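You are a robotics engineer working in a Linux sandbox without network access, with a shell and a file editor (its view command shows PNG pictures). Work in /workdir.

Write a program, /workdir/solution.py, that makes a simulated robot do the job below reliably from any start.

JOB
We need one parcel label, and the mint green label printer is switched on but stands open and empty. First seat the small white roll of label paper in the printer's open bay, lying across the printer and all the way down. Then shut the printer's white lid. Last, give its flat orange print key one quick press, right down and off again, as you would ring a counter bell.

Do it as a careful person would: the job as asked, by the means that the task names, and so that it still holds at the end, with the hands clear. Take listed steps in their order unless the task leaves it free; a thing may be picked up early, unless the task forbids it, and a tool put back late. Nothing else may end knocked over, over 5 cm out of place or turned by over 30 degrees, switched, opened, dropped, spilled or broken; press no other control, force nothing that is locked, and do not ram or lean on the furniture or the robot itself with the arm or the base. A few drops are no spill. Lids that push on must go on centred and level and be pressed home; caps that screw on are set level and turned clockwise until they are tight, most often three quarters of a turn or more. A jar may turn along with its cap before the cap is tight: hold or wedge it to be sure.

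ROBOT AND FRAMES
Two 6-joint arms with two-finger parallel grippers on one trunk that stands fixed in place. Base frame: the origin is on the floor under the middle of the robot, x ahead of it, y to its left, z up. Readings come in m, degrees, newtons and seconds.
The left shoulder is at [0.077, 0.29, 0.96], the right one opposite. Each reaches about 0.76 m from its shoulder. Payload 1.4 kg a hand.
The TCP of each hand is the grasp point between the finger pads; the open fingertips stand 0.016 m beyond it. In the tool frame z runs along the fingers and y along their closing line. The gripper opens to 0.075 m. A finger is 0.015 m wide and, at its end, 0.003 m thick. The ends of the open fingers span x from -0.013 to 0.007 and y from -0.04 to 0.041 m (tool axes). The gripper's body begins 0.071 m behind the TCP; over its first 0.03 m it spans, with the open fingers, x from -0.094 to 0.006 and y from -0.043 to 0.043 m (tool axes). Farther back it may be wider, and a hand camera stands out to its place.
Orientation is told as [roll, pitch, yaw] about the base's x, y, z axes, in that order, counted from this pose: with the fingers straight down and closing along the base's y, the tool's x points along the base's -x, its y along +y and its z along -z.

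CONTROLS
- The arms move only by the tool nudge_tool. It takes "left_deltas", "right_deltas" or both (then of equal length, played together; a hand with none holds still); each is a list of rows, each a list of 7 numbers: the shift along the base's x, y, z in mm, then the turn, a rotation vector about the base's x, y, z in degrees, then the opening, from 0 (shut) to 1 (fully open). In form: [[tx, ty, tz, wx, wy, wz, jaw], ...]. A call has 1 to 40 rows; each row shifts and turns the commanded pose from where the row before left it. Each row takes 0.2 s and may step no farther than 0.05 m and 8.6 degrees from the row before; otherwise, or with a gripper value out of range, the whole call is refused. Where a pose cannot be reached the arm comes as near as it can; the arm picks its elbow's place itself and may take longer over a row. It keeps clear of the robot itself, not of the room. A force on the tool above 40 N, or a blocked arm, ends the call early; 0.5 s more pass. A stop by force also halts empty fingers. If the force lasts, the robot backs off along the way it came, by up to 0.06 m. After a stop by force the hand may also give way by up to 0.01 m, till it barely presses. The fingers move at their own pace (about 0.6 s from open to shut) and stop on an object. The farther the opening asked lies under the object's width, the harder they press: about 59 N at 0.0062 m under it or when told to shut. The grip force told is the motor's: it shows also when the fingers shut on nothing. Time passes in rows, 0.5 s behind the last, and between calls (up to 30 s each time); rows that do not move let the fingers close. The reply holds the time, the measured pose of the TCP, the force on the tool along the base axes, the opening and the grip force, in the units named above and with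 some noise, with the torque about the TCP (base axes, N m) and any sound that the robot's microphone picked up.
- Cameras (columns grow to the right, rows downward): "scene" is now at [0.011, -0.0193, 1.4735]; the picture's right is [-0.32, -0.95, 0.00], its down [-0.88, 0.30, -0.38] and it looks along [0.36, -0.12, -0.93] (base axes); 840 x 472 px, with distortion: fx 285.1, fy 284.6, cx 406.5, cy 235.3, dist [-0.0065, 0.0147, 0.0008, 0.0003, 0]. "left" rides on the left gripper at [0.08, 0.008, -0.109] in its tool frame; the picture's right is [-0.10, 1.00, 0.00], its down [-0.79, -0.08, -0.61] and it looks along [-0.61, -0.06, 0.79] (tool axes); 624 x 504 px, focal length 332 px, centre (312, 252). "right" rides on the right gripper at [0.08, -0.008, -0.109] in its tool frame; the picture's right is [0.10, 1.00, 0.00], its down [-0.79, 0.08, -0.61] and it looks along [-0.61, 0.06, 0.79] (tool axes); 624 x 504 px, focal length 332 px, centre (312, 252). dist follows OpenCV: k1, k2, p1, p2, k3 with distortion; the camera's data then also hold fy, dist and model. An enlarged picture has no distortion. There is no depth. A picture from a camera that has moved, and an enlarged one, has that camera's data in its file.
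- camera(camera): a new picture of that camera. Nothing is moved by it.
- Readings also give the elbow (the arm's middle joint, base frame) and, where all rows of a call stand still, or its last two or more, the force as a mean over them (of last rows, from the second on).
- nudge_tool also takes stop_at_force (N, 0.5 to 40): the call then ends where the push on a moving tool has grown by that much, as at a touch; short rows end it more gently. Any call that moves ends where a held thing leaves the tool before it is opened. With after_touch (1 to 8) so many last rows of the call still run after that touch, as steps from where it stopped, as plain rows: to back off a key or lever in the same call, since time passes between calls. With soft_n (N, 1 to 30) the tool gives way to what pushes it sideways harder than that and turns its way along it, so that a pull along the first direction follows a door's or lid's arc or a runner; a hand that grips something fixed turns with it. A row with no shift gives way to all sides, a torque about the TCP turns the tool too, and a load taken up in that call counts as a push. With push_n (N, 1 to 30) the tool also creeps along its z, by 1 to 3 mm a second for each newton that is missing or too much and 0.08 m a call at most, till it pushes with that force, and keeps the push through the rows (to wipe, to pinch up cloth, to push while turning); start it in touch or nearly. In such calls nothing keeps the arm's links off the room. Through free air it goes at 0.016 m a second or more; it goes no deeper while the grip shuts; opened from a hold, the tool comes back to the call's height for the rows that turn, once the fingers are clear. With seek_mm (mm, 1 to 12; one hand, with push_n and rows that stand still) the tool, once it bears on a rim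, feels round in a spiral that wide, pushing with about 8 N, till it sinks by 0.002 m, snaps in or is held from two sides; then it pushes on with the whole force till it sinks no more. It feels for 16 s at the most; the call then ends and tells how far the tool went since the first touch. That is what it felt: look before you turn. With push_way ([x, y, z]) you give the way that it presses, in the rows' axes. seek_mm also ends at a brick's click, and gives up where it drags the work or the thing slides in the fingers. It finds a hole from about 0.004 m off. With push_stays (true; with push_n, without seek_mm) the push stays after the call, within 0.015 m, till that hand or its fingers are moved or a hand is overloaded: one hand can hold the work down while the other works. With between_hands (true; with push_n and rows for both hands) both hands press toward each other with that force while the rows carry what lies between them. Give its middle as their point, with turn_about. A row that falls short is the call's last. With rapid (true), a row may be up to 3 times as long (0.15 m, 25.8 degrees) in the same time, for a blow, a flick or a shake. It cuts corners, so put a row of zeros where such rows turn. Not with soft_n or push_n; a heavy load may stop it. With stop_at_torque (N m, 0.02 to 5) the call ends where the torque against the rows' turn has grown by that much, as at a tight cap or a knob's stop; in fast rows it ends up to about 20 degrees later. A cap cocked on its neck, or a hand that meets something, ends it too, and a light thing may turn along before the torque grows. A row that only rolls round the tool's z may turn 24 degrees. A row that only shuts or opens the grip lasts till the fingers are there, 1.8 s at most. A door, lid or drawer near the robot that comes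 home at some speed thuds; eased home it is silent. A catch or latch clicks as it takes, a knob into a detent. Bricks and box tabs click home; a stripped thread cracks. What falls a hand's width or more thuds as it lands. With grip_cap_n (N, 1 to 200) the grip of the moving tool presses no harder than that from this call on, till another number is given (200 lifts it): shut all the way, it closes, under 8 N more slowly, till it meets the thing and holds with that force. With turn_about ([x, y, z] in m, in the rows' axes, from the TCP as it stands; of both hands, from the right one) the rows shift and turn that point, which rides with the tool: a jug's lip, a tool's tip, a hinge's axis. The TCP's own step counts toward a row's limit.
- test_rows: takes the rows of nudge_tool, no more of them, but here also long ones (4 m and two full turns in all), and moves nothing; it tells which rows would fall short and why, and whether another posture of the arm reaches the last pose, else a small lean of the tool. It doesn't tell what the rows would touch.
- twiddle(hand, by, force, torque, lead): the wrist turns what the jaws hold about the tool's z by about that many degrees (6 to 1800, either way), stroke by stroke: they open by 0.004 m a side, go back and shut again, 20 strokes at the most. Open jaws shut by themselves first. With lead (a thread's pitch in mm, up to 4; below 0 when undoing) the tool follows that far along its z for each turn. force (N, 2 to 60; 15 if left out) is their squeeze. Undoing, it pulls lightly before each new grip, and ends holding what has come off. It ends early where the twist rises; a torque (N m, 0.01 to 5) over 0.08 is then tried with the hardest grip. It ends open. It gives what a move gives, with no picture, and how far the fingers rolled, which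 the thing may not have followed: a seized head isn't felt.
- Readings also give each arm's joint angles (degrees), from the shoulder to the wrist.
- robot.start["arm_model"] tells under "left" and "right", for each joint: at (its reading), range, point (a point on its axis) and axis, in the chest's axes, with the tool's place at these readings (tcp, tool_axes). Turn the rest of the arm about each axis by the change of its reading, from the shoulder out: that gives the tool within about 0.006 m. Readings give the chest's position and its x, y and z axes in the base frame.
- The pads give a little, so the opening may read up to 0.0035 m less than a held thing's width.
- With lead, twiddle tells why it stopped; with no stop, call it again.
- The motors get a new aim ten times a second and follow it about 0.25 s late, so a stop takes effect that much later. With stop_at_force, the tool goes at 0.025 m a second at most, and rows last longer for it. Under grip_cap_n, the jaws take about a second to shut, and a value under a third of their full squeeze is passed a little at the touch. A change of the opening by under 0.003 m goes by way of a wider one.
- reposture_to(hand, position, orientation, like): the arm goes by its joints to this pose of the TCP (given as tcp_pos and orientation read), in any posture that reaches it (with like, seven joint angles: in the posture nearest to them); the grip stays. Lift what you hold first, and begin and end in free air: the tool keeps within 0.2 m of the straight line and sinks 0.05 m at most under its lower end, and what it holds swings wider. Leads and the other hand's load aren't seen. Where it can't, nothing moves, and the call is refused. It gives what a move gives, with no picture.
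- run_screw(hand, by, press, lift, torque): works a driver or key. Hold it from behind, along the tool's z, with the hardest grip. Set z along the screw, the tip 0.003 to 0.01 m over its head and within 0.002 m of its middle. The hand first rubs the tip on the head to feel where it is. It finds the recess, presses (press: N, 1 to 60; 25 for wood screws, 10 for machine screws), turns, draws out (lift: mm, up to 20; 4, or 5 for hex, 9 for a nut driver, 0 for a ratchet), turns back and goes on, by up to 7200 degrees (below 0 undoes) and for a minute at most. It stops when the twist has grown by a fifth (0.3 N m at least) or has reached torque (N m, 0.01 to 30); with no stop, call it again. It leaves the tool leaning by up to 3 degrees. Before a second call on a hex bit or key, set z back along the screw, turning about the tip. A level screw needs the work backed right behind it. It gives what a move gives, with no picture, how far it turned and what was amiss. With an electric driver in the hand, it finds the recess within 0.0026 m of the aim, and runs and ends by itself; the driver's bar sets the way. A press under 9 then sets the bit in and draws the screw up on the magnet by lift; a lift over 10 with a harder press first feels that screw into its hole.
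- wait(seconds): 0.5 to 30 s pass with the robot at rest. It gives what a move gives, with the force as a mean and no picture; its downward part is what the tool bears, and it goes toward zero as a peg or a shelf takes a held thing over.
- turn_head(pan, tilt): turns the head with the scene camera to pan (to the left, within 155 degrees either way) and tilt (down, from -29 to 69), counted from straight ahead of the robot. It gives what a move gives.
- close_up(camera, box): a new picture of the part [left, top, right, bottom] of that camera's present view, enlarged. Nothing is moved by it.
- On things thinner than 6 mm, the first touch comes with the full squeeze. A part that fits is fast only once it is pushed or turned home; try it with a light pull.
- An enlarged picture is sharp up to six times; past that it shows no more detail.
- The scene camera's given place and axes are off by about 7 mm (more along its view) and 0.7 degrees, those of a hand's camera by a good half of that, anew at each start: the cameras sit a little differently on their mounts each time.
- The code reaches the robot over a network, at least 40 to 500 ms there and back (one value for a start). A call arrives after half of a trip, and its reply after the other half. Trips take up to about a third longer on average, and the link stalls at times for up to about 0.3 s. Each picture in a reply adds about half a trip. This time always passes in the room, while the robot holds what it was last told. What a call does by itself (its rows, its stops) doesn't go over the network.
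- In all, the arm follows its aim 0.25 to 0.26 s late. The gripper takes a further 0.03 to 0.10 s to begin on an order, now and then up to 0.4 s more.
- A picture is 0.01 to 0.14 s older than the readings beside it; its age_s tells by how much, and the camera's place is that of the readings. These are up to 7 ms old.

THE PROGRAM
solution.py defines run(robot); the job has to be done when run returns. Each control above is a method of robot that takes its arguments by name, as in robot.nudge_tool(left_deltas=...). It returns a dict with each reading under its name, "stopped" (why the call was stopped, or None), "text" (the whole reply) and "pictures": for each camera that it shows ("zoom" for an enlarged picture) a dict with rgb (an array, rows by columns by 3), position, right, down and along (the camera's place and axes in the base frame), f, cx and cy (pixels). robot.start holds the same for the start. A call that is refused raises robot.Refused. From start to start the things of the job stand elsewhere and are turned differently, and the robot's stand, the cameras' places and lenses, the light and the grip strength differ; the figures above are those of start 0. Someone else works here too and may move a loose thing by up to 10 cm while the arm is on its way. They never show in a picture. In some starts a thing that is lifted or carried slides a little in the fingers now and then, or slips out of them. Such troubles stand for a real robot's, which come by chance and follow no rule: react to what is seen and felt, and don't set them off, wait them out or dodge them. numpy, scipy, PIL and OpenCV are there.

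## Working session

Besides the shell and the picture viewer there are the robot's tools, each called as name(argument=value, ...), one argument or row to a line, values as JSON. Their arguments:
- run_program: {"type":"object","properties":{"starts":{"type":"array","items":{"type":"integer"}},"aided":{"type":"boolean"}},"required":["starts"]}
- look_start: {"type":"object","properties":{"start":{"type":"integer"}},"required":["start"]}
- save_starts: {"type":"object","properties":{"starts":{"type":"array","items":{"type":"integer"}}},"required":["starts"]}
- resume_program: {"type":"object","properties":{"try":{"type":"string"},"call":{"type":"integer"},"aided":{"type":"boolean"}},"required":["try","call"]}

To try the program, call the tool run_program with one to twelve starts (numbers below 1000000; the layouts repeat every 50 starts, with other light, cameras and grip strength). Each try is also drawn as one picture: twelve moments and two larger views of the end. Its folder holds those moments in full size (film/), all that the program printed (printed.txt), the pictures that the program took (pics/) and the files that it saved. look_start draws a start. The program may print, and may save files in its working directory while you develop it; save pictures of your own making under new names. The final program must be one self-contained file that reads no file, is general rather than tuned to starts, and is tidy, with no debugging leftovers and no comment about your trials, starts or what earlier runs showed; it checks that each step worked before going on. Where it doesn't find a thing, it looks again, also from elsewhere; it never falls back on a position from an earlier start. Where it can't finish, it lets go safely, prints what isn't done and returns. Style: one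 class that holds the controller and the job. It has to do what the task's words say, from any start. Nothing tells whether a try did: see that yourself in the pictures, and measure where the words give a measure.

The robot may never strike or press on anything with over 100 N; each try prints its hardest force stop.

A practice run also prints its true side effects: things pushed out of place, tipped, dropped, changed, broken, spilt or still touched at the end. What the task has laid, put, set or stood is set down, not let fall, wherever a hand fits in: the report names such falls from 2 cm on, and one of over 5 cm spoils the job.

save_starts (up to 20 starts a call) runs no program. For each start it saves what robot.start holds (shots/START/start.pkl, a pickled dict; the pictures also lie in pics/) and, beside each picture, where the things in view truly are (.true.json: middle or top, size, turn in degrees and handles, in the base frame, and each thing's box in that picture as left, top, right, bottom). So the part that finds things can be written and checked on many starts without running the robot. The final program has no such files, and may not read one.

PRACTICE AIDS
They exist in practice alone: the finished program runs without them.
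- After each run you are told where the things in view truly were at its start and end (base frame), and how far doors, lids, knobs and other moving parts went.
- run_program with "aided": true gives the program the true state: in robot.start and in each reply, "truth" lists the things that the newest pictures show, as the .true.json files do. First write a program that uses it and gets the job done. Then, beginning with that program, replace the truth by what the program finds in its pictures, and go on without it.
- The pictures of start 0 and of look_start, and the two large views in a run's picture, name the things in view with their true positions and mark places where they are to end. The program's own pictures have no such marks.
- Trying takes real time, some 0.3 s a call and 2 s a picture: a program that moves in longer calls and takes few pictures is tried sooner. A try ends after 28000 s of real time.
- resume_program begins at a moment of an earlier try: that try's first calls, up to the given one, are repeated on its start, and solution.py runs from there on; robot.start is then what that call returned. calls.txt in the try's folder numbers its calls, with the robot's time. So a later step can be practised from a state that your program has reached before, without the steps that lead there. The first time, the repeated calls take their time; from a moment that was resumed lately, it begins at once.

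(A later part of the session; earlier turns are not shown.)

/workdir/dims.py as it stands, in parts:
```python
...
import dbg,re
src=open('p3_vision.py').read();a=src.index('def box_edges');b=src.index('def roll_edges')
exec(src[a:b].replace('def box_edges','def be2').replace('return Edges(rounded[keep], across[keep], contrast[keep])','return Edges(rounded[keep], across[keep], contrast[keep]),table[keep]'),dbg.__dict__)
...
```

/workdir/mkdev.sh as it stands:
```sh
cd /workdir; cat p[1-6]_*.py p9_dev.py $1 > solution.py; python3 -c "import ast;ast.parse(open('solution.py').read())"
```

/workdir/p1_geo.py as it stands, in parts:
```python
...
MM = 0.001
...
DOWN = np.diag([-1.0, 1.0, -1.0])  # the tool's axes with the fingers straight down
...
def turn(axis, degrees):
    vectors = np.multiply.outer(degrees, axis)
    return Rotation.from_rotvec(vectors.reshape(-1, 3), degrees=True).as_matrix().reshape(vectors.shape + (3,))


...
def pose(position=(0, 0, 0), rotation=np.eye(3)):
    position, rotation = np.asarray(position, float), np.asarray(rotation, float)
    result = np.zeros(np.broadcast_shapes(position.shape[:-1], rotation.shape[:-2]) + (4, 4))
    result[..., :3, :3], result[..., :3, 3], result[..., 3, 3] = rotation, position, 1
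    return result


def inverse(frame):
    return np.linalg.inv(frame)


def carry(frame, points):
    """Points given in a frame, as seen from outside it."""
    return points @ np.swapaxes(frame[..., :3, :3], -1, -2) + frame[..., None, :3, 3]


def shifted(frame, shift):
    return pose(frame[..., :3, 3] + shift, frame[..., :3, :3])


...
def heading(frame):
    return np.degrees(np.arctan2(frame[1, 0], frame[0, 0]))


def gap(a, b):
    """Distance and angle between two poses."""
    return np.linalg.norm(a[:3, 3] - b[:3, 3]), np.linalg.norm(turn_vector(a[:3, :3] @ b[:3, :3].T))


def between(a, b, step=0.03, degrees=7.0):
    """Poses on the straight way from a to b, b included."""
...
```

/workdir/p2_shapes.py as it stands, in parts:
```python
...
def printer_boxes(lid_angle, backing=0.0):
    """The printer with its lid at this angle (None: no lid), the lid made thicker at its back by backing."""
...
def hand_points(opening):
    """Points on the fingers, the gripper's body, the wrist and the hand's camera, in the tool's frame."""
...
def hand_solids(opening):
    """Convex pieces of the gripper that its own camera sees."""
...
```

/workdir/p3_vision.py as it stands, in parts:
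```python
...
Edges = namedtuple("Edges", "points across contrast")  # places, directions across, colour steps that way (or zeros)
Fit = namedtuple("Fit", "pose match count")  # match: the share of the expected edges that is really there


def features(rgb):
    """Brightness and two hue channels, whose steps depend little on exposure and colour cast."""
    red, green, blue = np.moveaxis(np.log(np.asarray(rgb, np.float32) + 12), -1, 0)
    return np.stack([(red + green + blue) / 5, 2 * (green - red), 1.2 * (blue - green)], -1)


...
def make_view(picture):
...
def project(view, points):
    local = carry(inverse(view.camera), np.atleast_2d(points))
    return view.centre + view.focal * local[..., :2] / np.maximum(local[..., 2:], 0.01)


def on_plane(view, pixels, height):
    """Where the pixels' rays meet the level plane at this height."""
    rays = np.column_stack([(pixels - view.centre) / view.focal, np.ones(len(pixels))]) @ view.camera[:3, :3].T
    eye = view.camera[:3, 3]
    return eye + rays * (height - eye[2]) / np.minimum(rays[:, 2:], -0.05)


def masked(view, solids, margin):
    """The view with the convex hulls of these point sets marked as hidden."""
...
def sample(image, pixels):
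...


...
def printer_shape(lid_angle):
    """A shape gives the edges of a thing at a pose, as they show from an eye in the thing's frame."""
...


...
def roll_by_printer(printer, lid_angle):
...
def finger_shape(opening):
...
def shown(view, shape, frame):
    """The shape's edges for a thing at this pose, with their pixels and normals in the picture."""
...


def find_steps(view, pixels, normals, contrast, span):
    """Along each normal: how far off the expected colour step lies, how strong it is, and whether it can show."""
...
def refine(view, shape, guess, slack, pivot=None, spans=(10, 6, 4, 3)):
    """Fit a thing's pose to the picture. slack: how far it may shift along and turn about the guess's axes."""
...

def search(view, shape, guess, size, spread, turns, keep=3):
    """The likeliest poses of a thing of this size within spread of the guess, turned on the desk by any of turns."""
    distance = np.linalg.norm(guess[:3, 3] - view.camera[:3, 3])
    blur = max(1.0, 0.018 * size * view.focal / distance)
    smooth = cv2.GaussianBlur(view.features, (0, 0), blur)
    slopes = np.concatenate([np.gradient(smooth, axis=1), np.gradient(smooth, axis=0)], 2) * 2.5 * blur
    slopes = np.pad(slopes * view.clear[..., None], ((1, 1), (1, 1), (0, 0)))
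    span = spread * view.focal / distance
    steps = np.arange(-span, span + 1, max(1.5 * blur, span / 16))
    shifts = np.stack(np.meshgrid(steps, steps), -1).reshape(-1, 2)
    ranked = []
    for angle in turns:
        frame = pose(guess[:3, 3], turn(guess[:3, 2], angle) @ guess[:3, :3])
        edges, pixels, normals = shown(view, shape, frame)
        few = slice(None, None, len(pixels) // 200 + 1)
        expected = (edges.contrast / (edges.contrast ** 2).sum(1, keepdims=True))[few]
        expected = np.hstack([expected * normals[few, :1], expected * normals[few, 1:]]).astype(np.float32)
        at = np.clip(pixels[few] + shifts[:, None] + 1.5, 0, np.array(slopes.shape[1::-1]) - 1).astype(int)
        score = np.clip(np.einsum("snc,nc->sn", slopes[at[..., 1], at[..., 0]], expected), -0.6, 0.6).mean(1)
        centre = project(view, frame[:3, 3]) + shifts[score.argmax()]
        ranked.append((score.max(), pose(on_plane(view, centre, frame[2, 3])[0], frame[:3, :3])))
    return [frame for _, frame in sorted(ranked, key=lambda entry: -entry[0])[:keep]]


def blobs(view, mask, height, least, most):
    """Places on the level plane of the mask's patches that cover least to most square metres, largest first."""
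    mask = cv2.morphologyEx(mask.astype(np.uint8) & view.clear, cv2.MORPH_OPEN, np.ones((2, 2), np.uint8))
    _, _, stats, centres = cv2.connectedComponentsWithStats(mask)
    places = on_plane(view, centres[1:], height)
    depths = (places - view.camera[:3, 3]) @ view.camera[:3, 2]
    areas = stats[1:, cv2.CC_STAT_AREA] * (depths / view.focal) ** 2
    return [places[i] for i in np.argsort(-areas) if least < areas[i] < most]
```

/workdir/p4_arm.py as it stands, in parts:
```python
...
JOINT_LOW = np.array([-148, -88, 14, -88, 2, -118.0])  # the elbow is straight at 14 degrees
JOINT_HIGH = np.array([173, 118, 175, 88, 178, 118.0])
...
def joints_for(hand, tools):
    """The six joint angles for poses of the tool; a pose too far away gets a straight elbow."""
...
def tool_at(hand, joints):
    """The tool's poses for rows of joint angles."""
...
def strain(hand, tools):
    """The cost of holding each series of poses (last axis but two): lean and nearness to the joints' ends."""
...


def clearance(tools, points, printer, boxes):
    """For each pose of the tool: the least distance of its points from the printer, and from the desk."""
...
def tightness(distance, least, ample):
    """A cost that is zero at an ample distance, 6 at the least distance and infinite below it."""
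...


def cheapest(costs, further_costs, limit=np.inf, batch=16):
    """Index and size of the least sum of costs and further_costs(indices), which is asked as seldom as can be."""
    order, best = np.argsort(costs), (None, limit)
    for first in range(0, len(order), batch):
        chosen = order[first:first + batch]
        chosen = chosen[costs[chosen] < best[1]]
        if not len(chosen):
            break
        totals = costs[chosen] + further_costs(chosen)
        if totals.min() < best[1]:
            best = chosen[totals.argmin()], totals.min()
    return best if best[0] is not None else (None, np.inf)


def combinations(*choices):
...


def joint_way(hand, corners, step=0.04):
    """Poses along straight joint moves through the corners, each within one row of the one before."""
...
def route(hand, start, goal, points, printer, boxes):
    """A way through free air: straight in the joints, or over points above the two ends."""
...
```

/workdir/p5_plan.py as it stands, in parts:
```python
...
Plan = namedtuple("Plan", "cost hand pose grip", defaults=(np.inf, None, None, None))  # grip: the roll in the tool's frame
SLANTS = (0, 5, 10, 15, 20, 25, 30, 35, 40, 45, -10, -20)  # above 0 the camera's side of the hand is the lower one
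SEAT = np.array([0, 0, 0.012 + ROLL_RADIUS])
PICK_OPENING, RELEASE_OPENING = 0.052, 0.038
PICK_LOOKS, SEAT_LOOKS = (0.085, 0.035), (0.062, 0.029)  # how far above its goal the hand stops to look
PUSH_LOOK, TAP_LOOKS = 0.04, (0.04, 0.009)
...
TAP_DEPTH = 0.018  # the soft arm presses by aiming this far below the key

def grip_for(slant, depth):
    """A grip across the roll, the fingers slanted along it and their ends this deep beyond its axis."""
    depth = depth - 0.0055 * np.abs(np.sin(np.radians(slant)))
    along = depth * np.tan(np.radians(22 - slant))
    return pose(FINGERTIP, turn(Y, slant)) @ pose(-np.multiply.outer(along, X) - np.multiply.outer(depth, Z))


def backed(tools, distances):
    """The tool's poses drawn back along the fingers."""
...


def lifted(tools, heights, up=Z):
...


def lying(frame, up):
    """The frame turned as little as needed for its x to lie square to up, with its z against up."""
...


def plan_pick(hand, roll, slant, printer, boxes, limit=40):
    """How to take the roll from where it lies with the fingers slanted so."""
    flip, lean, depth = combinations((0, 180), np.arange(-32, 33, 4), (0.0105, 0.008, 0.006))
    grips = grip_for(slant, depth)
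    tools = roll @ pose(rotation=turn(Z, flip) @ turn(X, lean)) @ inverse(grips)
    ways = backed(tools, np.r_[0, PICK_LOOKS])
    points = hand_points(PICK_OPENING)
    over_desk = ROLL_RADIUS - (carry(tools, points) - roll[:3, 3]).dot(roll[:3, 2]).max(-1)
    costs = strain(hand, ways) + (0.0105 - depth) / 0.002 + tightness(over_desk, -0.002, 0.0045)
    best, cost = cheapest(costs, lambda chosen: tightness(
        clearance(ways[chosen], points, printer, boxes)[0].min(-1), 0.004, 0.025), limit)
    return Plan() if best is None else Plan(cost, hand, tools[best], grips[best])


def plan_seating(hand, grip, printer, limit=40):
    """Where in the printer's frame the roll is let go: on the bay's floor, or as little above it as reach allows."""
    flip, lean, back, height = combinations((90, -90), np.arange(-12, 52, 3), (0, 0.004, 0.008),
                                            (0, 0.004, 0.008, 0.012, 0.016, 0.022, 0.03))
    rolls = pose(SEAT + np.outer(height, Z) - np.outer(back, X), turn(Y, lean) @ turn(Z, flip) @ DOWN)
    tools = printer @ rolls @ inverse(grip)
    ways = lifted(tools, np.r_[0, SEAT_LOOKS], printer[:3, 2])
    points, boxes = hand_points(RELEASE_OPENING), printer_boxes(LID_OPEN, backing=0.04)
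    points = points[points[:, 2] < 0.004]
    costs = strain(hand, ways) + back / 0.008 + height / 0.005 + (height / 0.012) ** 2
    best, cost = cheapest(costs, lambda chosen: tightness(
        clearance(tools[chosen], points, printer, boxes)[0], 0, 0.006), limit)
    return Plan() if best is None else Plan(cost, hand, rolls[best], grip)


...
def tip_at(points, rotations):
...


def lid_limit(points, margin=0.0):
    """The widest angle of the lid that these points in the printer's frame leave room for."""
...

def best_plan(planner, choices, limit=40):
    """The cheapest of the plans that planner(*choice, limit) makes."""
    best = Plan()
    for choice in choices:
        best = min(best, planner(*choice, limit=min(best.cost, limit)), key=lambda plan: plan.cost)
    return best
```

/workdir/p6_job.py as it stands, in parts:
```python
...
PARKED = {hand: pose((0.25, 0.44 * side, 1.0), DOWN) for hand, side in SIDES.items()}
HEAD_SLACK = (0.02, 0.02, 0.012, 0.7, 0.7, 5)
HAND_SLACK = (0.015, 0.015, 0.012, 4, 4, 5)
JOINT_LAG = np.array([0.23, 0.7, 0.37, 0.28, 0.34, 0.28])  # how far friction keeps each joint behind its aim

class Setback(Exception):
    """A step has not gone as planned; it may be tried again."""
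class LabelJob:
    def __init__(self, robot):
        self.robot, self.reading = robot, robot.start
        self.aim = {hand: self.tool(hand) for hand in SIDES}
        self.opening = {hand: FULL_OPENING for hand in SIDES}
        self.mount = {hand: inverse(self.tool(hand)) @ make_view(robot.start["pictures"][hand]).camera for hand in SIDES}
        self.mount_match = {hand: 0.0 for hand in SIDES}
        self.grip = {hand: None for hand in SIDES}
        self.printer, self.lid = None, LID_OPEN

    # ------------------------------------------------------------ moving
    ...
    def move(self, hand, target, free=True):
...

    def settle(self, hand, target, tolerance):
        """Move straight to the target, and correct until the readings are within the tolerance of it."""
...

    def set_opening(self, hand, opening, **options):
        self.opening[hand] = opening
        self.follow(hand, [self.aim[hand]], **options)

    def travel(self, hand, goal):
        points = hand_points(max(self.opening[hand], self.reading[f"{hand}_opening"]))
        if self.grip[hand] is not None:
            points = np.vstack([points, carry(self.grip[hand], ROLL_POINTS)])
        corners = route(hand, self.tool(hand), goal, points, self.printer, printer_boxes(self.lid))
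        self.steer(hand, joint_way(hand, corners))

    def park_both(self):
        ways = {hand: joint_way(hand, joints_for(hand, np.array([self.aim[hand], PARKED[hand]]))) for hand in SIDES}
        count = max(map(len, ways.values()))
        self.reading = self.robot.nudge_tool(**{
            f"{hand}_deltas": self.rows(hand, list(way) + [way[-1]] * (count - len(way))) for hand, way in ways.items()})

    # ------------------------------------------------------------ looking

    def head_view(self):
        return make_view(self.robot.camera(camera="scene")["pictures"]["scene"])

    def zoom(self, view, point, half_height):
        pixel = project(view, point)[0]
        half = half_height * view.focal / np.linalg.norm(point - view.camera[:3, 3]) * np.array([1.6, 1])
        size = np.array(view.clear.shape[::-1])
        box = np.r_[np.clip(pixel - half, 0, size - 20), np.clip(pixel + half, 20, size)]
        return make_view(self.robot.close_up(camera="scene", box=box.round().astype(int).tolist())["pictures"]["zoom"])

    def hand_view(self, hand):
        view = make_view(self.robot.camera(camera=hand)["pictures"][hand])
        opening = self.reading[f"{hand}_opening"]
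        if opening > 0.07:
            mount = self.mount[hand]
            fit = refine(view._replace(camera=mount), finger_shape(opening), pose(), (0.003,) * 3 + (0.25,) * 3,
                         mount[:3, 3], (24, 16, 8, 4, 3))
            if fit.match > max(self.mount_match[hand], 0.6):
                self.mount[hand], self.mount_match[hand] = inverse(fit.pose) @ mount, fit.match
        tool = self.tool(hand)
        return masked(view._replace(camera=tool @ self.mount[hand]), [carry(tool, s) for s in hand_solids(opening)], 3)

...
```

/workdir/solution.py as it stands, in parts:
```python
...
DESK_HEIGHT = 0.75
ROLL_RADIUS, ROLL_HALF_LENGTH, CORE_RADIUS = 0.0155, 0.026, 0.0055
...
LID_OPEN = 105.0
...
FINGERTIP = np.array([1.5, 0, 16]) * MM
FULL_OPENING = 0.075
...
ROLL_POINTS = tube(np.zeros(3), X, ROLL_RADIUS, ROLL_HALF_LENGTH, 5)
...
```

View /workdir/v/g1.png

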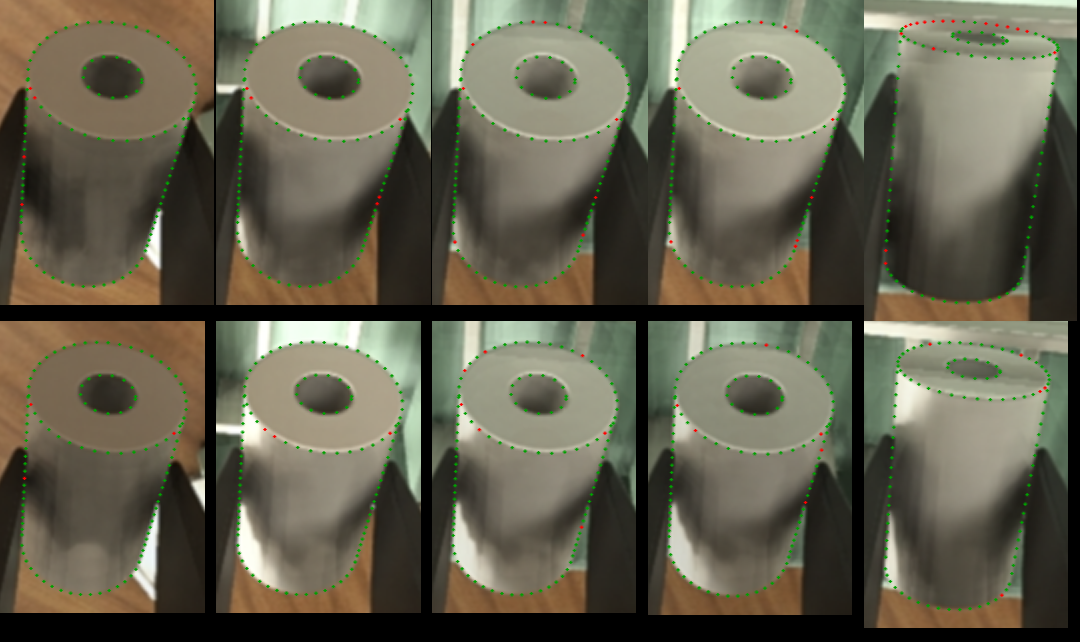

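```bash
cd /workdir; python3 - <<'EOF'
s=open('p5_plan.py').read()
s=s.replace("PICK_OPENING, RELEASE_OPENING = 0.052, 0.038\n","PICK_OPENING, NARROW_OPENING, RELEASE_OPENING = 0.052, 0.043, 0.038\nGRIP_DEPTHS = (0.0105, 0.008, 0.006)\n")
a=s.index('def plan_pick');b=s.index('def plan_seating')
s=s[:a]+'''def pick_opening(roll, printer):
    """The fingers open less wide for a roll that lies in the bay."""
    return NARROW_OPENING if np.linalg.norm((inverse(printer) @ roll)[:2, 3]) < 0.045 else PICK_OPENING


def plan_pick(hand, slant, roll, printer, lid, limit=40):
    """The tool's pose for taking the roll from where it lies, with the fingers slanted so."""
    flip, lean, depth = combinations((0, 180), np.arange(-32, 33, 4), GRIP_DEPTHS)
    roll, grips = lying(roll, printer[:3, 2]), grip_for(slant, depth)
    tools = roll @ pose(rotation=turn(Z, flip) @ turn(X, lean)) @ inverse(grips)
    ways = backed(tools, np.r_[0, PICK_LOOKS])
    costs = strain(hand, ways) + (GRIP_DEPTHS[0] - depth) / 0.002
    if costs.min() > limit:
        return Plan()
    points, boxes = hand_points(pick_opening(roll, printer)), printer_boxes(lid)
    over_desk = ROLL_RADIUS - (carry(tools, points) - roll[:3, 3]).dot(roll[:3, 2]).max(-1)
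    best, cost = cheapest(costs + tightness(over_desk, -0.002, 0.0045), lambda chosen: tightness(
        clearance(ways[chosen], points, printer, boxes)[0].min(-1), 0.001, 0.02), limit)
    return Plan() if best is None else Plan(cost, hand, tools[best], grips[best])


def plan_laying(hand, grip, spots, taker, slant, printer, lid, limit=40):
    """The roll's pose on one of the spots of the desk, where the taker can grasp it with its fingers slanted so."""
    spot, yaw, lean = combinations(range(len(spots)), np.arange(0, 360, 20), (0, -12, 12, -24, 24))
    rolls = pose(spots[spot] + ROLL_RADIUS * Z, turn(Z, yaw) @ DOWN @ turn(X, lean))
    ways = backed(rolls @ inverse(grip), np.r_[0, PICK_LOOKS])
    takes = backed(rolls[::5, None] @ pose(rotation=turn(Z, (0, 0, 0, 180, 180, 180)) @ turn(X, (-16, 0, 16) * 2))
                   @ inverse(grip_for(slant, GRIP_DEPTHS[0])), np.r_[0, PICK_LOOKS])
    costs = strain(hand, ways) + np.repeat(strain(taker, takes).min(1), 5)

    def trouble(chosen):
        from_printer, from_desk = clearance(ways[chosen[0]], hand_points(PICK_OPENING), printer, printer_boxes(lid))
        taking = plan_pick(taker, slant, rolls[chosen[0]], printer, lid).cost
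        return np.array([tightness(from_printer.min(), 0.015, 0.035) + tightness(from_desk[0], -0.002, 0.0045) + taking / 2])

    best, cost = cheapest(costs, trouble, limit, batch=1, patience=150)
    return Plan() if best is None else Plan(cost, hand, rolls[best], grip)


'''+s[b:]
s=s.replace('''def best_plan(''','''def standoff(hand, tool, points, printer, lid):
    """A pose near this one from which the hand can look at the printer without coming close to it."""
    back, up = combinations(np.arange(0, 0.13, 0.03), np.arange(0, 0.13, 0.03))
    wanted = joints_for(hand, shifted(backed(tool, back), np.outer(up, Z)))
    tools = tool_at(hand, np.clip(wanted, JOINT_LOW + (3, 3, 10, 3, 3, 3), JOINT_HIGH - 3))
    room = np.minimum(*clearance(tools, points, printer, printer_boxes(lid)))
    return tools[np.argmin(np.linalg.norm(tools[:, :3, 3] - tool[:3, 3], axis=1) + 6 * np.maximum(0.038 - room, 0))]


def best_plan(''')
open('p5_plan.py','w').write(s)
s=open('p4_arm.py').read()
s=s.replace("def cheapest(costs, further_costs, limit=np.inf, batch=16):","def cheapest(costs, further_costs, limit=np.inf, batch=16, patience=None):").replace("order, best = np.argsort(costs), (None, limit)","order, best = np.argsort(costs)[:patience], (None, limit)")
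open('p4_arm.py','w').write(s)

s=open('p6_job.py').read()
s=s[:s.index('    def set_opening')]
s=s.replace("        self.grip = {hand: None for hand in SIDES}\n        self.printer, self.lid = None, LID_OPEN\n","""        self.holder, self.grip = None, None  # the hand that holds the roll, and the roll's pose in its frame
        self.printer, self.lid = None, LID_OPEN  # as last seen, by whichever camera
        self.overview = None
        self.relays, self.seated, self.tapped = 0, False, False
""")
s+='''    def set_opening(self, hand, opening, **options):
        self.opening[hand] = opening
        self.follow(hand, [self.aim[hand]], **options)

    def outline(self, hand):
        points = hand_points(max(self.opening[hand], self.reading[f"{hand}_opening"]))
        return np.vstack([points, carry(self.grip, ROLL_POINTS)]) if hand == self.holder else points

    def travel(self, hand, goal):
        corners = route(hand, self.tool(hand), goal, self.outline(hand), self.printer, printer_boxes(self.lid))
        self.steer(hand, joint_way(hand, corners))

    def back_off(self, hand, distance=0.035):
        self.move(hand, backed(self.tool(hand), np.array([distance]))[0])

    def park_both(self):
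        ways = {hand: joint_way(hand, joints_for(hand, np.array([self.aim[hand], PARKED[hand]]))) for hand in SIDES}
        count = max(map(len, ways.values()))
        self.reading = self.robot.nudge_tool(**{
            f"{hand}_deltas": self.rows(hand, list(way) + [way[-1]] * (count - len(way))) for hand, way in ways.items()})

    def withdraw(self):
        """Take the hands out of the work and out of the head's view."""
        for hand in SIDES:
            if gap(self.tool(hand), PARKED[hand])[0] > 0.03:
                if self.tool(hand)[2, 3] < DESK_HEIGHT + 0.075:
                    self.back_off(hand, 0.045)
                self.travel(hand, PARKED[hand])
            if hand != self.holder and self.opening[hand] != FULL_OPENING:
                self.set_opening(hand, FULL_OPENING)

    # ------------------------------------------------------------ looking with the head

    def head_views(self):
        """Pictures of the desk, from one direction of the head after another."""
        for pan, tilt in HEAD_TURNS:
            self.reading = self.robot.turn_head(pan=pan, tilt=tilt)
            yield make_view(self.robot.camera(camera="scene")["pictures"]["scene"])

    def zoom(self, view, point, half_height):
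        pixel = project(view, point)[0]
        half = half_height * view.focal / np.linalg.norm(point - view.camera[:3, 3]) * np.array([1.6, 1])
        size = np.array(view.clear.shape[::-1])
        box = np.r_[np.clip(pixel - half, 0, size - 20), np.clip(pixel + half, 20, size)]
        return make_view(self.robot.close_up(camera="scene", box=box.round().astype(int).tolist())["pictures"]["zoom"])

    def survey(self):
        """Find the printer, and how far its lid is open."""
        for view in self.head_views():
            known = [] if self.printer is None else [carry(self.printer, np.array([[0.03, 0, 0.04]]))[0]]
            for place in known + pale_patches(view, DESK_HEIGHT + 0.04, 0.004, 0.08)[:4]:
                close, shape = self.zoom(view, place, 0.15), printer_shape(self.lid)
                guesses = search(close, shape, pose((*place[:2], DESK_HEIGHT)), 0.2, 0.085, np.arange(0, 360, 6))
                fit = best_fit(close, shape, guesses, HEAD_SLACK)
                if fit.match > 0.45:
                    lid = lid_angle(close, fit.pose)
                    fit = refine(close, printer_shape(lid), fit.pose, HEAD_SLACK)
                    if fit.match > 0.65:
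                        self.printer, self.lid, self.overview = pose(fit.pose[:3, 3], turn(Z, heading(fit.pose))), lid, view
                        return
        raise Setback("the printer is not to be seen")

    def spot_roll(self, view):
        """The roll's pose on the desk in the head's picture, or None."""
        height = self.printer[2, 3] + ROLL_RADIUS
        for place in pale_patches(view, height, 0.0005, 0.004)[:5]:
            close = self.zoom(view, place, 0.1)
            guesses = search(close, roll_on_desk, pose(place), 0.06, 0.025, np.arange(0, 180, 8))
            fit = best_fit(close, roll_on_desk, guesses, (0.02, 0.02, 0.003, 0.01, 1, 8))
            if fit.match > 0.7:
                return fit.pose
        return None

    # ------------------------------------------------------------ looking with a hand

    def hand_view(self, hand):
        """A picture with the gripper masked. Wide open fingers in it show how the camera sits on its mount."""
        view = make_view(self.robot.camera(camera=hand)["pictures"][hand])
        opening, mount, tool = self.reading[f"{hand}_opening"], self.mount[hand], self.tool(hand)
        if opening > 0.07:
            fit = refine(view._replace(camera=mount), finger_shape(opening), pose(), (0.003,) * 3 + (0.25,) * 3,
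                         mount[:3, 3], (24, 16, 8, 4, 3))
            if fit.match > max(self.mount_match[hand], 0.6):
                self.mount[hand], self.mount_match[hand] = inverse(fit.pose) @ mount, fit.match
        return masked(view._replace(camera=tool @ self.mount[hand]), [carry(tool, s) for s in hand_solids(opening)], 3)

    def see_printer(self, hand, view):
        shape, pivot = printer_shape(self.lid), self.tool(hand)[:3, 3]
        if hand == self.holder:
            view = masked(view, [carry(self.tool(hand) @ self.grip, ROLL_POINTS)], 6)
        fit = refine(view, shape, self.printer, HAND_SLACK, pivot)
        if fit.match < 0.75:
            guesses = search(view, shape, self.printer, 0.15, 0.04, np.arange(-8, 9, 4))
            fit = best_fit(view, shape, [fit.pose] + guesses, HAND_SLACK, pivot)
        if fit.match < 0.6 or fit.count < 80:
            raise Setback("the printer is not where it was")
        self.printer = fit.pose

    def sight_printer(self, hand, tool):
        """Look at the printer from a safe distance, with the hand held about as at this pose."""
        self.travel(hand, standoff(hand, tool, self.outline(hand), self.printer, self.lid))
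        self.look(hand)

    def look(self, hand):
        view = self.hand_view(hand)
        if hand == self.holder:
            self.see_grip(hand, view)
        self.see_printer(hand, view)
        return view

    def see_roll(self, view, guess):
        guess = pose(guess[:3, 3], turn(Z, heading(guess)))
        guesses = search(view, roll_on_desk, guess, 0.06, 0.04, np.arange(-12, 13, 6))
        fit = best_fit(view, roll_on_desk, guesses, (0.02, 0.02, 0.01, 0.01, 4, 8))
        if fit.match < 0.65:
            raise Setback("the roll is not where it was")
        return fit.pose

    def see_roll_in_bay(self, view):
        """The roll's pose in the printer's frame if it lies in the bay in any way, or else None."""
        shape, slack = roll_by_printer(self.printer, self.lid), (0.004, 0.004, 0.002, 0.01, 5, 6)
        fit = best_fit(view, shape, self.printer @ RESTING_POSES, slack)
        return inverse(self.printer) @ fit.pose if fit.match > 0.7 else None

    def check_grip(self):
        if self.holder and not 0.024 < self.reading[f"{self.holder}_opening"] < 0.035:
            hand, self.holder = self.holder, None
            self.set_opening(hand, max(PICK_OPENING, min(self.reading[f"{hand}_opening"] + 0.01, FULL_OPENING)))
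            raise Setback("the roll is not between the fingers")

    def see_grip(self, hand, view):
        """Measure how the roll sits in the fingers, where it may have slid."""
        self.check_grip()
        tool, view = self.tool(hand), view._replace(clear=np.ones_like(view.clear))
        slack = (0.008, 0.0007, 0.008, 0.01, 10, 1.5)
        fit = refine(view, roll_anywhere, tool @ self.grip, slack)
        if fit.match < 0.9:
            along, down, tilt = combinations((-0.007, 0, 0.007), (-0.005, 0, 0.006, 0.012), (-20, 0, 20))
            slid = pose(np.outer(along, X) + np.outer(down, Z), turn(Y, tilt))
            fit = best_fit(view, roll_anywhere, [fit.pose, *(tool @ self.grip @ slid)], slack)
        if fit.match < 0.7:
            raise Setback("the roll is not to be seen in the fingers")
        self.grip = inverse(tool) @ fit.pose

    # ------------------------------------------------------------ the roll

    def load_roll(self):
        seatings = {(hand, slant): plan_seating(hand, grip_for(slant, GRIP_DEPTHS[0]), self.printer).cost
                    for hand in SIDES for slant in SLANTS}
        easiest = min(seatings, key=seatings.get)
        bearable = seatings[easiest] + RELAY_COST if self.relays < 2 else np.inf
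        self.check_grip()
        if not self.holder:
            roll = self.spot_roll(self.overview)
            if roll is None:
                raise Setback("the roll is not to be seen")
            totals = {way: cost + plan_pick(*way, roll, self.printer, self.lid).cost
                      for way, cost in seatings.items() if cost < bearable}
            way = min(totals, key=totals.get)
            if totals[way] >= bearable + 2:
                way = min(seatings, key=lambda way: plan_pick(*way, roll, self.printer, self.lid).cost + abs(way[1] - 10) / 20)
            spots = free_spots(self.overview, self.printer, roll)
            self.pick(*way, roll)
        else:
            spots = free_spots(self.overview, self.printer)
        if plan_seating(self.holder, self.grip, self.printer).cost < bearable + 2:
            self.seat(self.holder)
        else:
            self.relays += 1
            self.lay_down(plan_laying(self.holder, self.grip, spots, *easiest, self.printer, self.lid))

    def pick(self, hand, slant, roll):
        def planned():
            plan = plan_pick(hand, slant, roll, self.printer, self.lid)
            if not plan.hand:
                raise Setback("the roll cannot be grasped where it lies")
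            return plan

        self.travel(hand, backed(planned().pose, PICK_LOOKS)[0])
        for distance in (PICK_LOOKS[1], 0):
            before, roll = roll, self.see_roll(self.hand_view(hand), roll)
            self.printer = shifted(self.printer, roll[:3, 3] - before[:3, 3])
            plan, self.opening[hand] = planned(), pick_opening(roll, self.printer)
            self.settle(hand, backed(plan.pose, [distance])[0], 0.0025)
        self.set_opening(hand, 0, grip_cap_n=GRIP_FORCE)
        self.holder, self.grip = hand, plan.grip
        self.check_grip()
        self.back_off(hand, 0.05)
        self.see_grip(hand, self.hand_view(hand))

    def lower(self, hand, target):
        """Move to the target, and on downward until the desk bears what the hand holds."""
        for depth in (0, 0.008, 0.016, 0.024):
            if self.move(hand, shifted(target, -depth * Z), free=False)[2] > 0.004:
                break

    def let_go(self, hand):
        self.holder = None
        self.set_opening(hand, RELEASE_OPENING)
        self.back_off(hand)

    def lay_down(self, plan):
        if not plan.hand:
            raise Setback("there is no place to lay the roll")
        hand = plan.hand
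        self.travel(hand, backed(plan.pose @ inverse(self.grip), PICK_LOOKS)[1])
        self.see_grip(hand, self.hand_view(hand))
        self.lower(hand, pose(plan.pose[:3, 3], plan.pose[:3, :3]) @ inverse(self.grip))
        self.let_go(hand)

    def seat(self, hand):
        def above(height):
            return self.printer @ shifted(plan.pose, height * Z + aside * Y) @ inverse(self.grip)

        def offset():
            self.look(hand)
            return (inverse(self.printer) @ self.tool(hand) @ self.grip - plan.pose)[:3, 3]

        plan, aside = plan_seating(hand, self.grip, self.printer), 0.0
        self.sight_printer(hand, above(SEAT_LOOKS[0]))
        for _ in range(4):
            plan = plan_seating(hand, self.grip, self.printer)
            if not plan.hand:
                raise Setback("the bay is out of reach")
            hover = max(SEAT_LOOKS[1] - (plan.pose[2, 3] - SEAT[2]), 0)
            self.travel(hand, above(hover + 0.02))
            for _ in range(6):
                if (np.abs(offset() - hover * Z - aside * Y) < (0.002, 0.0009, 0.003)).all():
                    break
                self.move(hand, above(hover))
            self.move(hand, above(max(hover - 0.012, 0)), free=False)
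            off = offset()
            if off[2] < max(hover - 0.012, 0) + 0.004:
                break
            aside -= 0.001 * np.sign(off[1])
        else:
            raise Setback("the roll does not go in between its guides")
        aside = 0.0
        self.move(hand, above(-0.001), free=False)
        offset()
        self.let_go(hand)
        roll = self.see_roll_in_bay(self.look(hand))
        self.seated = roll is not None and is_seated(roll)

    # ------------------------------------------------------------ the lid and the key

    def shut_lid(self):
        whole, half = (best_plan(plan_push, [(hand, self.printer, self.lid, goal) for hand in SIDES], limit)
                       for goal, limit in ((0, 8), (min(50, self.lid / 2), 0)))
        plan = whole if whole.hand else best_plan(plan_push, [(hand, self.printer, self.lid, 50 * (self.lid > 70)) for hand in SIDES])
        if not plan.hand:
            raise Setback("the lid is out of reach")
        hand, way = plan.hand, plan.pose
        self.sight_printer(hand, self.printer @ tip_at((0.02, 0, 0.1), way[0, :3, :3]))
        self.opening[hand] = 0
        self.travel(hand, self.printer @ way[0])
        way = self.printer @ np.concatenate([way, [shifted(way[-1], -0.006 * Z)]])
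        self.move(hand, way[1])
        self.steer(hand, np.concatenate([between(a, b, 0.012) for a, b in zip(way[1:], way[2:])]), free=False)
        self.lid = lid_limit(carry(plan.pose[-1], hand_points(0))).clip(0, self.lid)
        self.back_off(hand)

    def tap_key(self):
        plan = best_plan(plan_tap, [(hand, self.printer) for hand in SIDES])
        if not plan.hand:
            raise Setback("the print key is out of reach")
        hand = plan.hand
        self.sight_printer(hand, self.printer @ shifted(plan.pose, TAP_LOOKS[0] * Z))
        self.opening[hand] = 0
        self.travel(hand, self.printer @ shifted(plan.pose, TAP_LOOKS[0] * Z))
        for _ in range(5):
            self.look(hand)
            off = (inverse(self.printer) @ self.tool(hand) - plan.pose)[:3, 3] - TAP_LOOKS[1] * Z
            if np.abs(off).max() < 0.0025:
                break
            self.move(hand, self.printer @ shifted(plan.pose, TAP_LOOKS[1] * Z))
        else:
            raise Setback("the fingers do not come to rest over the print key")
        self.steer(hand, self.printer @ lifted(plan.pose, np.array([-TAP_DEPTH, -TAP_DEPTH, 0.02])), free=False)
        self.tapped = "click" in self.reading["text"]
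        self.look(hand)

    # ------------------------------------------------------------ the whole

    def run(self):
        self.park_both()
        for _ in range(ROUNDS):
            try:
                self.withdraw()
                self.survey()
                if not self.seated:
                    self.load_roll()
                elif self.lid > 2:
                    self.shut_lid()
                elif not self.tapped:
                    self.tap_key()
                else:
                    return
            except Setback as setback:
                print(f"Trying again: {setback}.")
        self.withdraw()


def run(robot):
    LabelJob(robot).run()
'''
s=s.replace('''JOINT_LAG =''','''HEAD_TURNS = ((0, 55), (20, 60), (-20, 60))
ROUNDS = 8
GRIP_FORCE = 40
RELAY_COST = 3
JOINT_LAG =''')
open('p6_job.py','w').write(s)

s=open('p3_vision.py').read()
s=s.replace('''def search(''','''def best_fit(view, shape, guesses, slack, pivot=None):
    return max((refine(view, shape, guess, slack, pivot) for guess in guesses), key=lambda fit: fit.match)


def lid_angle(view, printer):
    def match(angle):
        edges, pixels, normals = shown(view, printer_shape(angle), printer)
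        offset, strength, clear = find_steps(view, pixels, normals, edges.contrast, 3)
        return ((strength > 0.04) * np.exp(-0.5 * (offset / 1.2) ** 2))[clear].mean()

    rough = max(np.linspace(0, LID_OPEN, 36), key=match)
    return max(np.clip(rough + np.arange(-2, 3), 0, LID_OPEN), key=match)


def search(''')
s=s[:s.index('def blobs')]+'''def pale_patches(view, height, least, most):
    """Places within reach, nearest first, where something paler than the desk covers least to most square metres."""
    middle = project(view, WORK_AREA.mean(0))[0].round().astype(int)
    desk = np.median(view.features[max(middle[1] - 60, 0):middle[1] + 60, max(middle[0] - 90, 0):middle[0] + 90], (0, 1))
    pale = (view.features[..., 1] > desk[1] + 0.35) & (view.features[..., 0] > desk[0] + 0.1)
    _, _, stats, centres = cv2.connectedComponentsWithStats(
        cv2.morphologyEx(pale.astype(np.uint8), cv2.MORPH_OPEN, np.ones((2, 2), np.uint8)))
    places = on_plane(view, centres[1:], height)
    depths = (places - view.camera[:3, 3]) @ view.camera[:3, 2]
    areas = stats[1:, cv2.CC_STAT_AREA] * (depths / view.focal) ** 2
    fitting = (areas > least) & (areas < most) & ((places > WORK_AREA[0]) & (places < WORK_AREA[1]))[:, :2].all(1)
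    return sorted(places[fitting], key=lambda place: np.linalg.norm(place - WORK_AREA.mean(0)))


def free_spots(view, printer, roll=None):
    """Places on bare desk, no nearer to its edge than the printer or the roll."""
    nearest = carry(printer, np.array([(-0.04, -0.05, 0), (-0.04, 0.05, 0), (0.1, -0.05, 0), (0.1, 0.05, 0)]))[:, 0].min()
    nearest = nearest + 0.04 if roll is None else min(nearest + 0.04, roll[0, 3] + 0.01)
    x, y = combinations(np.arange(nearest, 0.66, 0.03), np.arange(-0.3, 0.28, 0.03))
    spots = np.column_stack([x, y, np.full(len(x), printer[2, 3])])
    around = spots[:, None] + np.column_stack(combinations(*[np.linspace(-0.045, 0.045, 13)] * 2, [0]))
    looks = sample(cv2.GaussianBlur(view.features, (0, 0), 1), project(view, around))
    odd = np.abs(looks - np.median(looks, (0, 1))).max(1) > (0.4, 0.3, 0.3)
    return spots[~odd.any(1)]


'''
s=s.replace('''Fit = namedtuple("Fit", "pose match count")  # match: the share of the expected edges that is really there
''','''Fit = namedtuple("Fit", "pose match count")  # match: the share of the expected edges that is really there
WORK_AREA = np.array([(0.15, -0.55, DESK_HEIGHT), (0.82, 0.55, DESK_HEIGHT)])  # as far as the arms reach
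''')
open('p3_vision.py','w').write(s)

s=open('p5_plan.py').read()
s=s.replace('''def grip_for(''','''def resting_poses():
    """Ways in which the roll may lie in the bay: seated, beside its seat, on one guide, or askew on the rails."""
    rows = [(0, 0, 27.5, 90, 0), (0, 0, 27.5, 84, 0), (0, 0, 27.5, 96, 0)]
    rows += [(x, 0, 30, yaw, 0) for x in (-21, -13, 13, 21) for yaw in (82, 98)]
    rows += [(x, side * y, z, 90, side * tilt) for x in (-10, 0, 10) for side in (1, -1) for y, z, tilt in ((3, 39, 29), (10, 42, 36))]
    rows += [(0, y, 30.5, yaw, 0) for y in (-8, 0, 8) for yaw in (-40, -20, 0, 20, 40)]
    table = np.array(rows, float)
    return pose(table[:, :3] * MM, turn(Z, table[:, 3]) @ turn(-Y, table[:, 4]))


RESTING_POSES = resting_poses()


def is_seated(roll):
    return (np.abs(roll[:3, 3] - SEAT) < (0.007, 0.007, 0.005)).all() and abs(roll[1, 0]) > np.cos(np.radians(12))


def grip_for(''',1)
open('p5_plan.py','w').write(s)
EOF
cat > p9_dev.py <<'EOF'


import pickle as _pk, time as _tm
np.set_printoptions(precision=1, suppress=True, linewidth=170)
_Base = LabelJob
_LOG = []
_lines = ['']
_truth = {}
def _say(*a):
    _lines.append(' '.join(map(str, a)))
_print = print
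def print(*a):
    _say('!!', *a)
_best_fit = best_fit
def best_fit(*a, **k):
    f = _best_fit(*a, **k); _lines[-1] += f' <{f.match:.2f}/{f.count}>'; return f
class _Robot:
    def __init__(s, r): s.r, s.start, s.Refused = r, r.start, r.Refused
    def __getattr__(s, n):
        def call(**k):
            out = getattr(s.r, n)(**k)
            if n in ('camera', 'close_up'):
                t = out.get('truth') or []
                _truth.clear(); _truth.update({x['name']: x for x in (t['things'] if isinstance(t, dict) else t)})
            return out
        return call
class LabelJob(_Base):
    def follow(self, hand, poses, **o):
        before = self.aim[hand]
        try: super().follow(hand, poses, **o)
        finally:
            r = self.reading; t = self.tool(hand); p = poses[-1]
            _LOG.append(dict(kind='move', hand=hand, start=before, poses=np.array(poses), tool=t, opts=o, reading={k: v for k, v in r.items() if k != 'pictures'}))
            extra = [l for l in r['text'].split('\n') if not l.startswith(('left_', 'right_', 'chest', 'head', 'time', 'left joints', 'right joints'))]
            _say(f"  t{r['time_s']} {hand[0]} n{len(poses)} d", np.round((p[:3, 3] - before[:3, 3]) * 1e3).astype(int), 'Fz', r[hand + '_ft_force'][2], 'op', r[hand + '_opening'], r['stopped'] or '', extra or '')
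    def steer(self, hand, poses, *a, **k):
        m = super().steer(hand, poses, *a, **k); _lines[-1] += ' miss ' + str(m * 1e3); return m
    def zoom(self, *a, **k):
        v = super().zoom(*a, **k); self._log(v, 'zoom', None); return v
    def head_views(self):
        for v in super().head_views():
            self._log(v, 'head', None); yield v
    def _log(self, v, hand, tool):
        _LOG.append(dict(kind='view', hand=hand, camera=v.camera, focal=v.focal, centre=v.centre, rgb=cv2.imencode('.png', v.rgb.round().astype(np.uint8))[1], clear=cv2.imencode('.png', v.clear)[1], tool=tool, grip=self.grip if hand == self.holder else None, lid=self.lid, t=self.reading['time_s'], printer=self.printer, truth=dict(_truth), opening=self.reading.get(hand + '_opening')))
        _say('view', sum(l['kind'] == 'view' for l in _LOG) - 1, hand, round(self.mount_match.get(hand, 0), 2) or '')
    def hand_view(self, hand):
        v = super().hand_view(hand); self._log(v, hand, self.tool(hand)); return v
    def note(self, what, f, show=True, **k):
        _LOG.append(dict(kind=what, pose=f, **k))
        if show: _lines[-1] += f' {what} {f[:3, 3] * 1e3} y{heading(f):.1f} {np.degrees(f[2, :2])}'
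    def true_roll(self):
        if 'thermal label roll' in _truth and 'printer roll bay' in _truth:
            b = _truth['printer roll bay']; d = np.array(_truth['thermal label roll']['centre']) - (*b['top'][:2], 0.75)
            y = b['yaw'] - 90; y += 180 * round((heading(self.printer) - y) / 180)
            return 'true ' + str(turn(Z, -y) @ d * 1e3)
        return ''
    def see_printer(self, hand, *a, **k):
        super().see_printer(hand, *a, **k); f = self.printer; self.note('printer', f)
        if hand == self.holder:
            r = inverse(f) @ self.tool(hand) @ self.grip; _say('    ROLL', r[:3, 3] * 1e3, np.degrees(r[[0, 2], 0]), self.true_roll())
        else: _lines[-1] += ' tip ' + str(carry(inverse(f) @ self.tool(hand), FINGERTIP[None])[0] * 1e3)
    def see_roll(self, *a, **k):
        f = super().see_roll(*a, **k); self.note('roll', f); return f
    def see_roll_in_bay(self, *a, **k):
        f = super().see_roll_in_bay(*a, **k)
        if f is not None: self.note('seated', self.printer @ f, False, printer=self.printer); _say('    BAY', f[:3, 3] * 1e3, np.degrees(f[[0, 2], 0]), is_seated(f), self.true_roll())
        return f
    def see_grip(self, hand, *a, **k):
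        r = super().see_grip(hand, *a, **k); self.note('grip', self.grip); return r
    def survey(self, *a, **k):
        super().survey(*a, **k); self.note('head printer', self.printer, lid=self.lid); _lines[-1] += f' lid {self.lid}'
    def spot_roll(self, *a, **k):
        f = super().spot_roll(*a, **k)
        if f is not None: self.note('head roll', f)
        return f
def _wrap(name):
    def f(self, *a, **k):
        _say('==', name, *[x for x in a if isinstance(x, (str, int))]); return getattr(_Base, name)(self, *a, **k)
    setattr(LabelJob, name, f)
for _n in ('pick', 'seat', 'lay_down', 'shut_lid', 'tap_key'): _wrap(_n)
def run(robot):
    job = LabelJob(_Robot(robot))
    try:
        job.run()
    finally:
        _pk.dump(_LOG, open('log.pkl', 'wb')); open('dev.txt', 'w').write('\n'.join(_lines) + '\n')
EOF
sh mkdev.sh
```

```text
(no output)
```

run_program(
  starts=[10],
  aided=true,
)

```text
start 10: the program ran to its end; ended at 216 s after 118 calls; force stops 3, the hardest at 40 N; side effects: none; picture: runs/015_start10/film.png
truly, at the start (base frame, m): thermal label roll middle [0.454, -0.162, 0.766], turned 30.0 degrees; printer roll bay top [0.397, -0.005, 0.762], turned 65.0 degrees; printer roll lid middle [0.349, 0.017, 0.846], turned to 105.0 degrees (shut 0.0, open 105.0); print key middle [0.479, -0.013, 0.813], slid to -0.0 (shut 0.0, open 0.002); printer power switch middle [0.448, -0.043, 0.813], slid to 0.012 (shut 0.0, open 0.012); label printer middle [0.45, -0.03, 0.779], turned 65.0 degrees
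truly, at the end (base frame, m): thermal label roll middle [0.396, -0.005, 0.778], turned 64.0 degrees; printer roll bay top [0.397, -0.005, 0.762], turned 65.0 degrees; printer roll lid middle [0.396, -0.005, 0.802], turned to -0.0 degrees (shut 0.0, open 105.0); print key middle [0.479, -0.013, 0.814], slid to -0.0 (shut 0.0, open 0.002)
truly, parts that move: printer roll lid turns from 0 (shut) to 105 (open) degrees: 105 at the start, -0 to 105 on the way, -0 at the end; print key slides from 0 (shut) to 2 (open) mm: -0 at the start, -0 to 1.9 on the way, -0 at the end; printer power switch slides from 0 (shut) to 12 (open) mm: 12 at the start, 12 to 12 on the way, 12 at the end
```

```bash
cd /workdir; cut -c1-200 runs/015*/dev.txt | grep -v '^view.*head *$' | tail -n +11 | awk 'NR<=32 || /!!|==|stop|heard|force|reach|BAY|lid/' | head -70
```

```text
  t29.7 r n5 d [-3 -4 59] Fz -0.5 op 0.0004 stopped in row 5 (right hand): the held thing left the tool; the commanded pose is now the measured one ['stopped in row 5 (right hand): the held thing left
!! Trying again: the arm was stopped on its way.
  t31.1 r n4 d [-5 -4 51] Fz -1.8 op 0.0004   miss [-1.3 -0.  -3.1]
  t34.5 r n13 d [-189 -271  130] Fz 2.0 op 0.0004   miss [0.7 0.1 1.7]
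view 6 zoom  <0.92/637> head printer [391.2  -9.6 753.6] y-25.9 [0. 0.] lid 105.0
  t49.1 r n1 d [0 0 0] Fz 0.2 op 0.0514  
!! Trying again: the roll is not between the fingers.
  t50.1 r n1 d [0 0 0] Fz -0.2 op 0.0746  
view 8 zoom  <0.93/643> head printer [391.1  -9.7 753.7] y-25.9 [0. 0.] lid 105.0
view 9 zoom  <0.92/105> head roll [ 437.6 -167.6  772.3] y27.2 [ 0. -0.]
== pick right 10
  t68.0 r n13 d [ 171  264 -138] Fz -0.5 op 0.0746   miss [-1.  -1.8  1.4]
view 10 right 0.85 <0.88/99> roll [ 445.4 -162.1  766. ] y27.3 [ 0. -0.]
  t70.5 r n6 d [ 17  12 -59] Fz 1.0 op 0.0517   miss [-0.7  0.4 -0.5]
view 11 right 0.85 <0.89/100> roll [ 445.  -161.2  766.1] y27.5 [0.2 0. ]
  t72.4 r n3 d [  2   2 -36] Fz 1.1 op 0.0517   miss [ 0.8 -0.3  0.6]
  t74.0 r n1 d [0 0 0] Fz 3.0 op 0.0309  
  t75.7 r n5 d [-3 -3 60] Fz -3.8 op 0.0309   miss [-2.  -1.5 -2. ]
view 12 right 0.85 grip [-1.1  0.1  6.9] y-0.2 [-10.7  -0. ]
== seat right
  t78.3 r n8 d [-39 155  46] Fz -1.2 op 0.0309   miss [-0.3  1.9  1.7]
view 13 right 0.85 grip [-1.1  0.   7.2] y-0.1 [-9.6 -0. ] printer [395.7  -1.5 750.3] y-26.0 [-1.1  0.9]
    ROLL [  1.7  -2.4 117.7] [-0.3 -0.7] true [  2.2  -2.3 116. ]
  t80.3 r n4 d [ -1   5 -40] Fz 1.5 op 0.0309   miss [2.9 2.6 2.1]
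view 14 right 0.85 grip [-0.8  0.   6.5] y-0.1 [-11.  -0.] printer [395.4  -1.5 750.6] y-26.0 [-1.   0.9]
    ROLL [ 1.9  3.4 78.9] [-0.1  1.1] true [ 2.4  4.4 77. ]
  t81.8 r n2 d [ -2  -1 -22] Fz 1.8 op 0.0309   miss [ 1.3  0.8 -0.9]
view 15 right 0.85 <0.84/94> grip [-0.8 -0.1  6.5] y0.2 [-10.9   0. ] printer [396.3  -2.3 750.3] y-26.0 [-1.1  1. ]
    ROLL [-0.4  1.8 55.8] [-0.2 -0.1] true [-0.4  3.1 54. ]
  t83.8 r n1 d [ 0 -3  5] Fz -2.6 op 0.0309   miss [-0.6 -0.6 -1.2]
view 16 right 0.85 grip [-0.8  0.   6.5] y0.1 [-10.9   0. ] printer [396.7  -3.1 751.2] y-26.1 [-1.1  1. ]
    ROLL [-1.  -0.4 54.3] [0.1 0.3] true [-0.4  0.9 52. ]
!! Trying again: the roll is not to be seen in the fingers.
view 20 zoom  <0.93/639> head printer [391.1  -9.7 753.6] y-25.9 [0. 0.] lid 105.0
== seat right
    BAY [-0.8 -0.2 29.5] [0.3 0.8] True true [ 0.  0. 28.]
view 31 zoom  <0.86/595> head printer [391.1  -9.7 753.7] y-25.9 [0. 0.] lid 105.0
== shut_lid
  t147.9 l n13 d [ 87 -51 -49] Fz 6.7 op 0.0001  ['heard: click'] miss [-1.2  1.   6. ]
view 34 zoom  <0.95/489> head printer [391.8  -9.8 752.1] y-25.9 [0. 0.] lid 0.0
== tap_key
  t169.2 r n3 d [ 5  0 26] Fz 1.6 op 0.0001 stopped in row 2 (right hand): the force on the tool passed its limit at 40 N (the readings are from after the stop); the commanded pose is now the measured
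!! Trying again: the arm was stopped on its way.
  t173.6 r n18 d [-229 -428  167] Fz -1.9 op 0.0001  ['stops so far: 1, the hardest at 40 N'] miss [-0.3 -1.8 -1.7]
  t174.8 r n1 d [0 0 0] Fz -0.2 op 0.0744  ['stops so far: 1, the hardest at 40 N']
view 39 zoom  <0.95/490> head printer [391.8  -9.8 752.1] y-26.0 [0. 0.] lid 0.0
== tap_key
  t183.5 r n17 d [ 224  421 -125] Fz 0.2 op 0.0744  ['stops so far: 1, the hardest at 40 N'] miss [-0.6 -0.  -1.2]
  t186.7 r n3 d [6 6 0] Fz 1.1 op 0.0001  ['stops so far: 1, the hardest at 40 N'] miss [-1.1 -0.   1.4]
  t188.2 r n3 d [ -3   1 -39] Fz 1.3 op 0.0001  ['stops so far: 1, the hardest at 40 N'] miss [ 0.3 -1.4 -1.4]
  t189.5 r n3 d [ 4  0 27] Fz 0.4 op 0.0001 stopped in row 2 (right hand): the force on the tool passed its limit at 40 N (the readings are from after the stop); the commanded pose is now the measured
!! Trying again: the arm was stopped on its way.
  t193.8 r n18 d [-229 -426  167] Fz 0.4 op 0.0001  ['stops so far: 2, the hardest at 40 N'] miss [ 0.1 -0.8 -0.4]
  t195.0 r n1 d [0 0 0] Fz 0.2 op 0.0745  ['stops so far: 2, the hardest at 40 N']
view 44 zoom  <0.94/488> head printer [391.8  -9.8 752.1] y-26.0 [0. 0.] lid 0.0
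== tap_key
  t204.8 r n21 d [ 222  423 -125] Fz 1.0 op 0.0745  ['stops so far: 2, the hardest at 40 N'] miss [0.8 0.4 0.8]
  t206.4 r n3 d [ 5  5 -3] Fz 1.5 op 0.0345  ['stops so far: 2, the hardest at 40 N'] miss [-0.6  0.9  3.6]
  t207.9 r n3 d [ -1  -3 -40] Fz -0.1 op 0.0001  ['stops so far: 2, the hardest at 40 N'] miss [-0.9  1.4 -3.8]
  t209.0 r n1 d [ 3 -1 14] Fz 0.2 op 0.0001  ['stops so far: 2, the hardest at 40 N'] miss [ 0.4 -0.7 -1.4]
  t210.3 r n3 d [ 2  1 15] Fz 1.1 op 0.0001 stopped in row 2 (right hand): the force on the tool passed its limit at 40 N (the readings are from after the stop); the commanded pose is now the measured
!! Trying again: the arm was stopped on its way.
  t215.2 r n21 d [-229 -428  168] Fz 0.5 op 0.0002  ['stops so far: 3, the hardest at 40 N'] miss [ 1.3 -2.3 -2. ]
  t216.4 r n1 d [0 0 0] Fz 0.6 op 0.0747  ['stops so far: 3, the hardest at 40 N']
```

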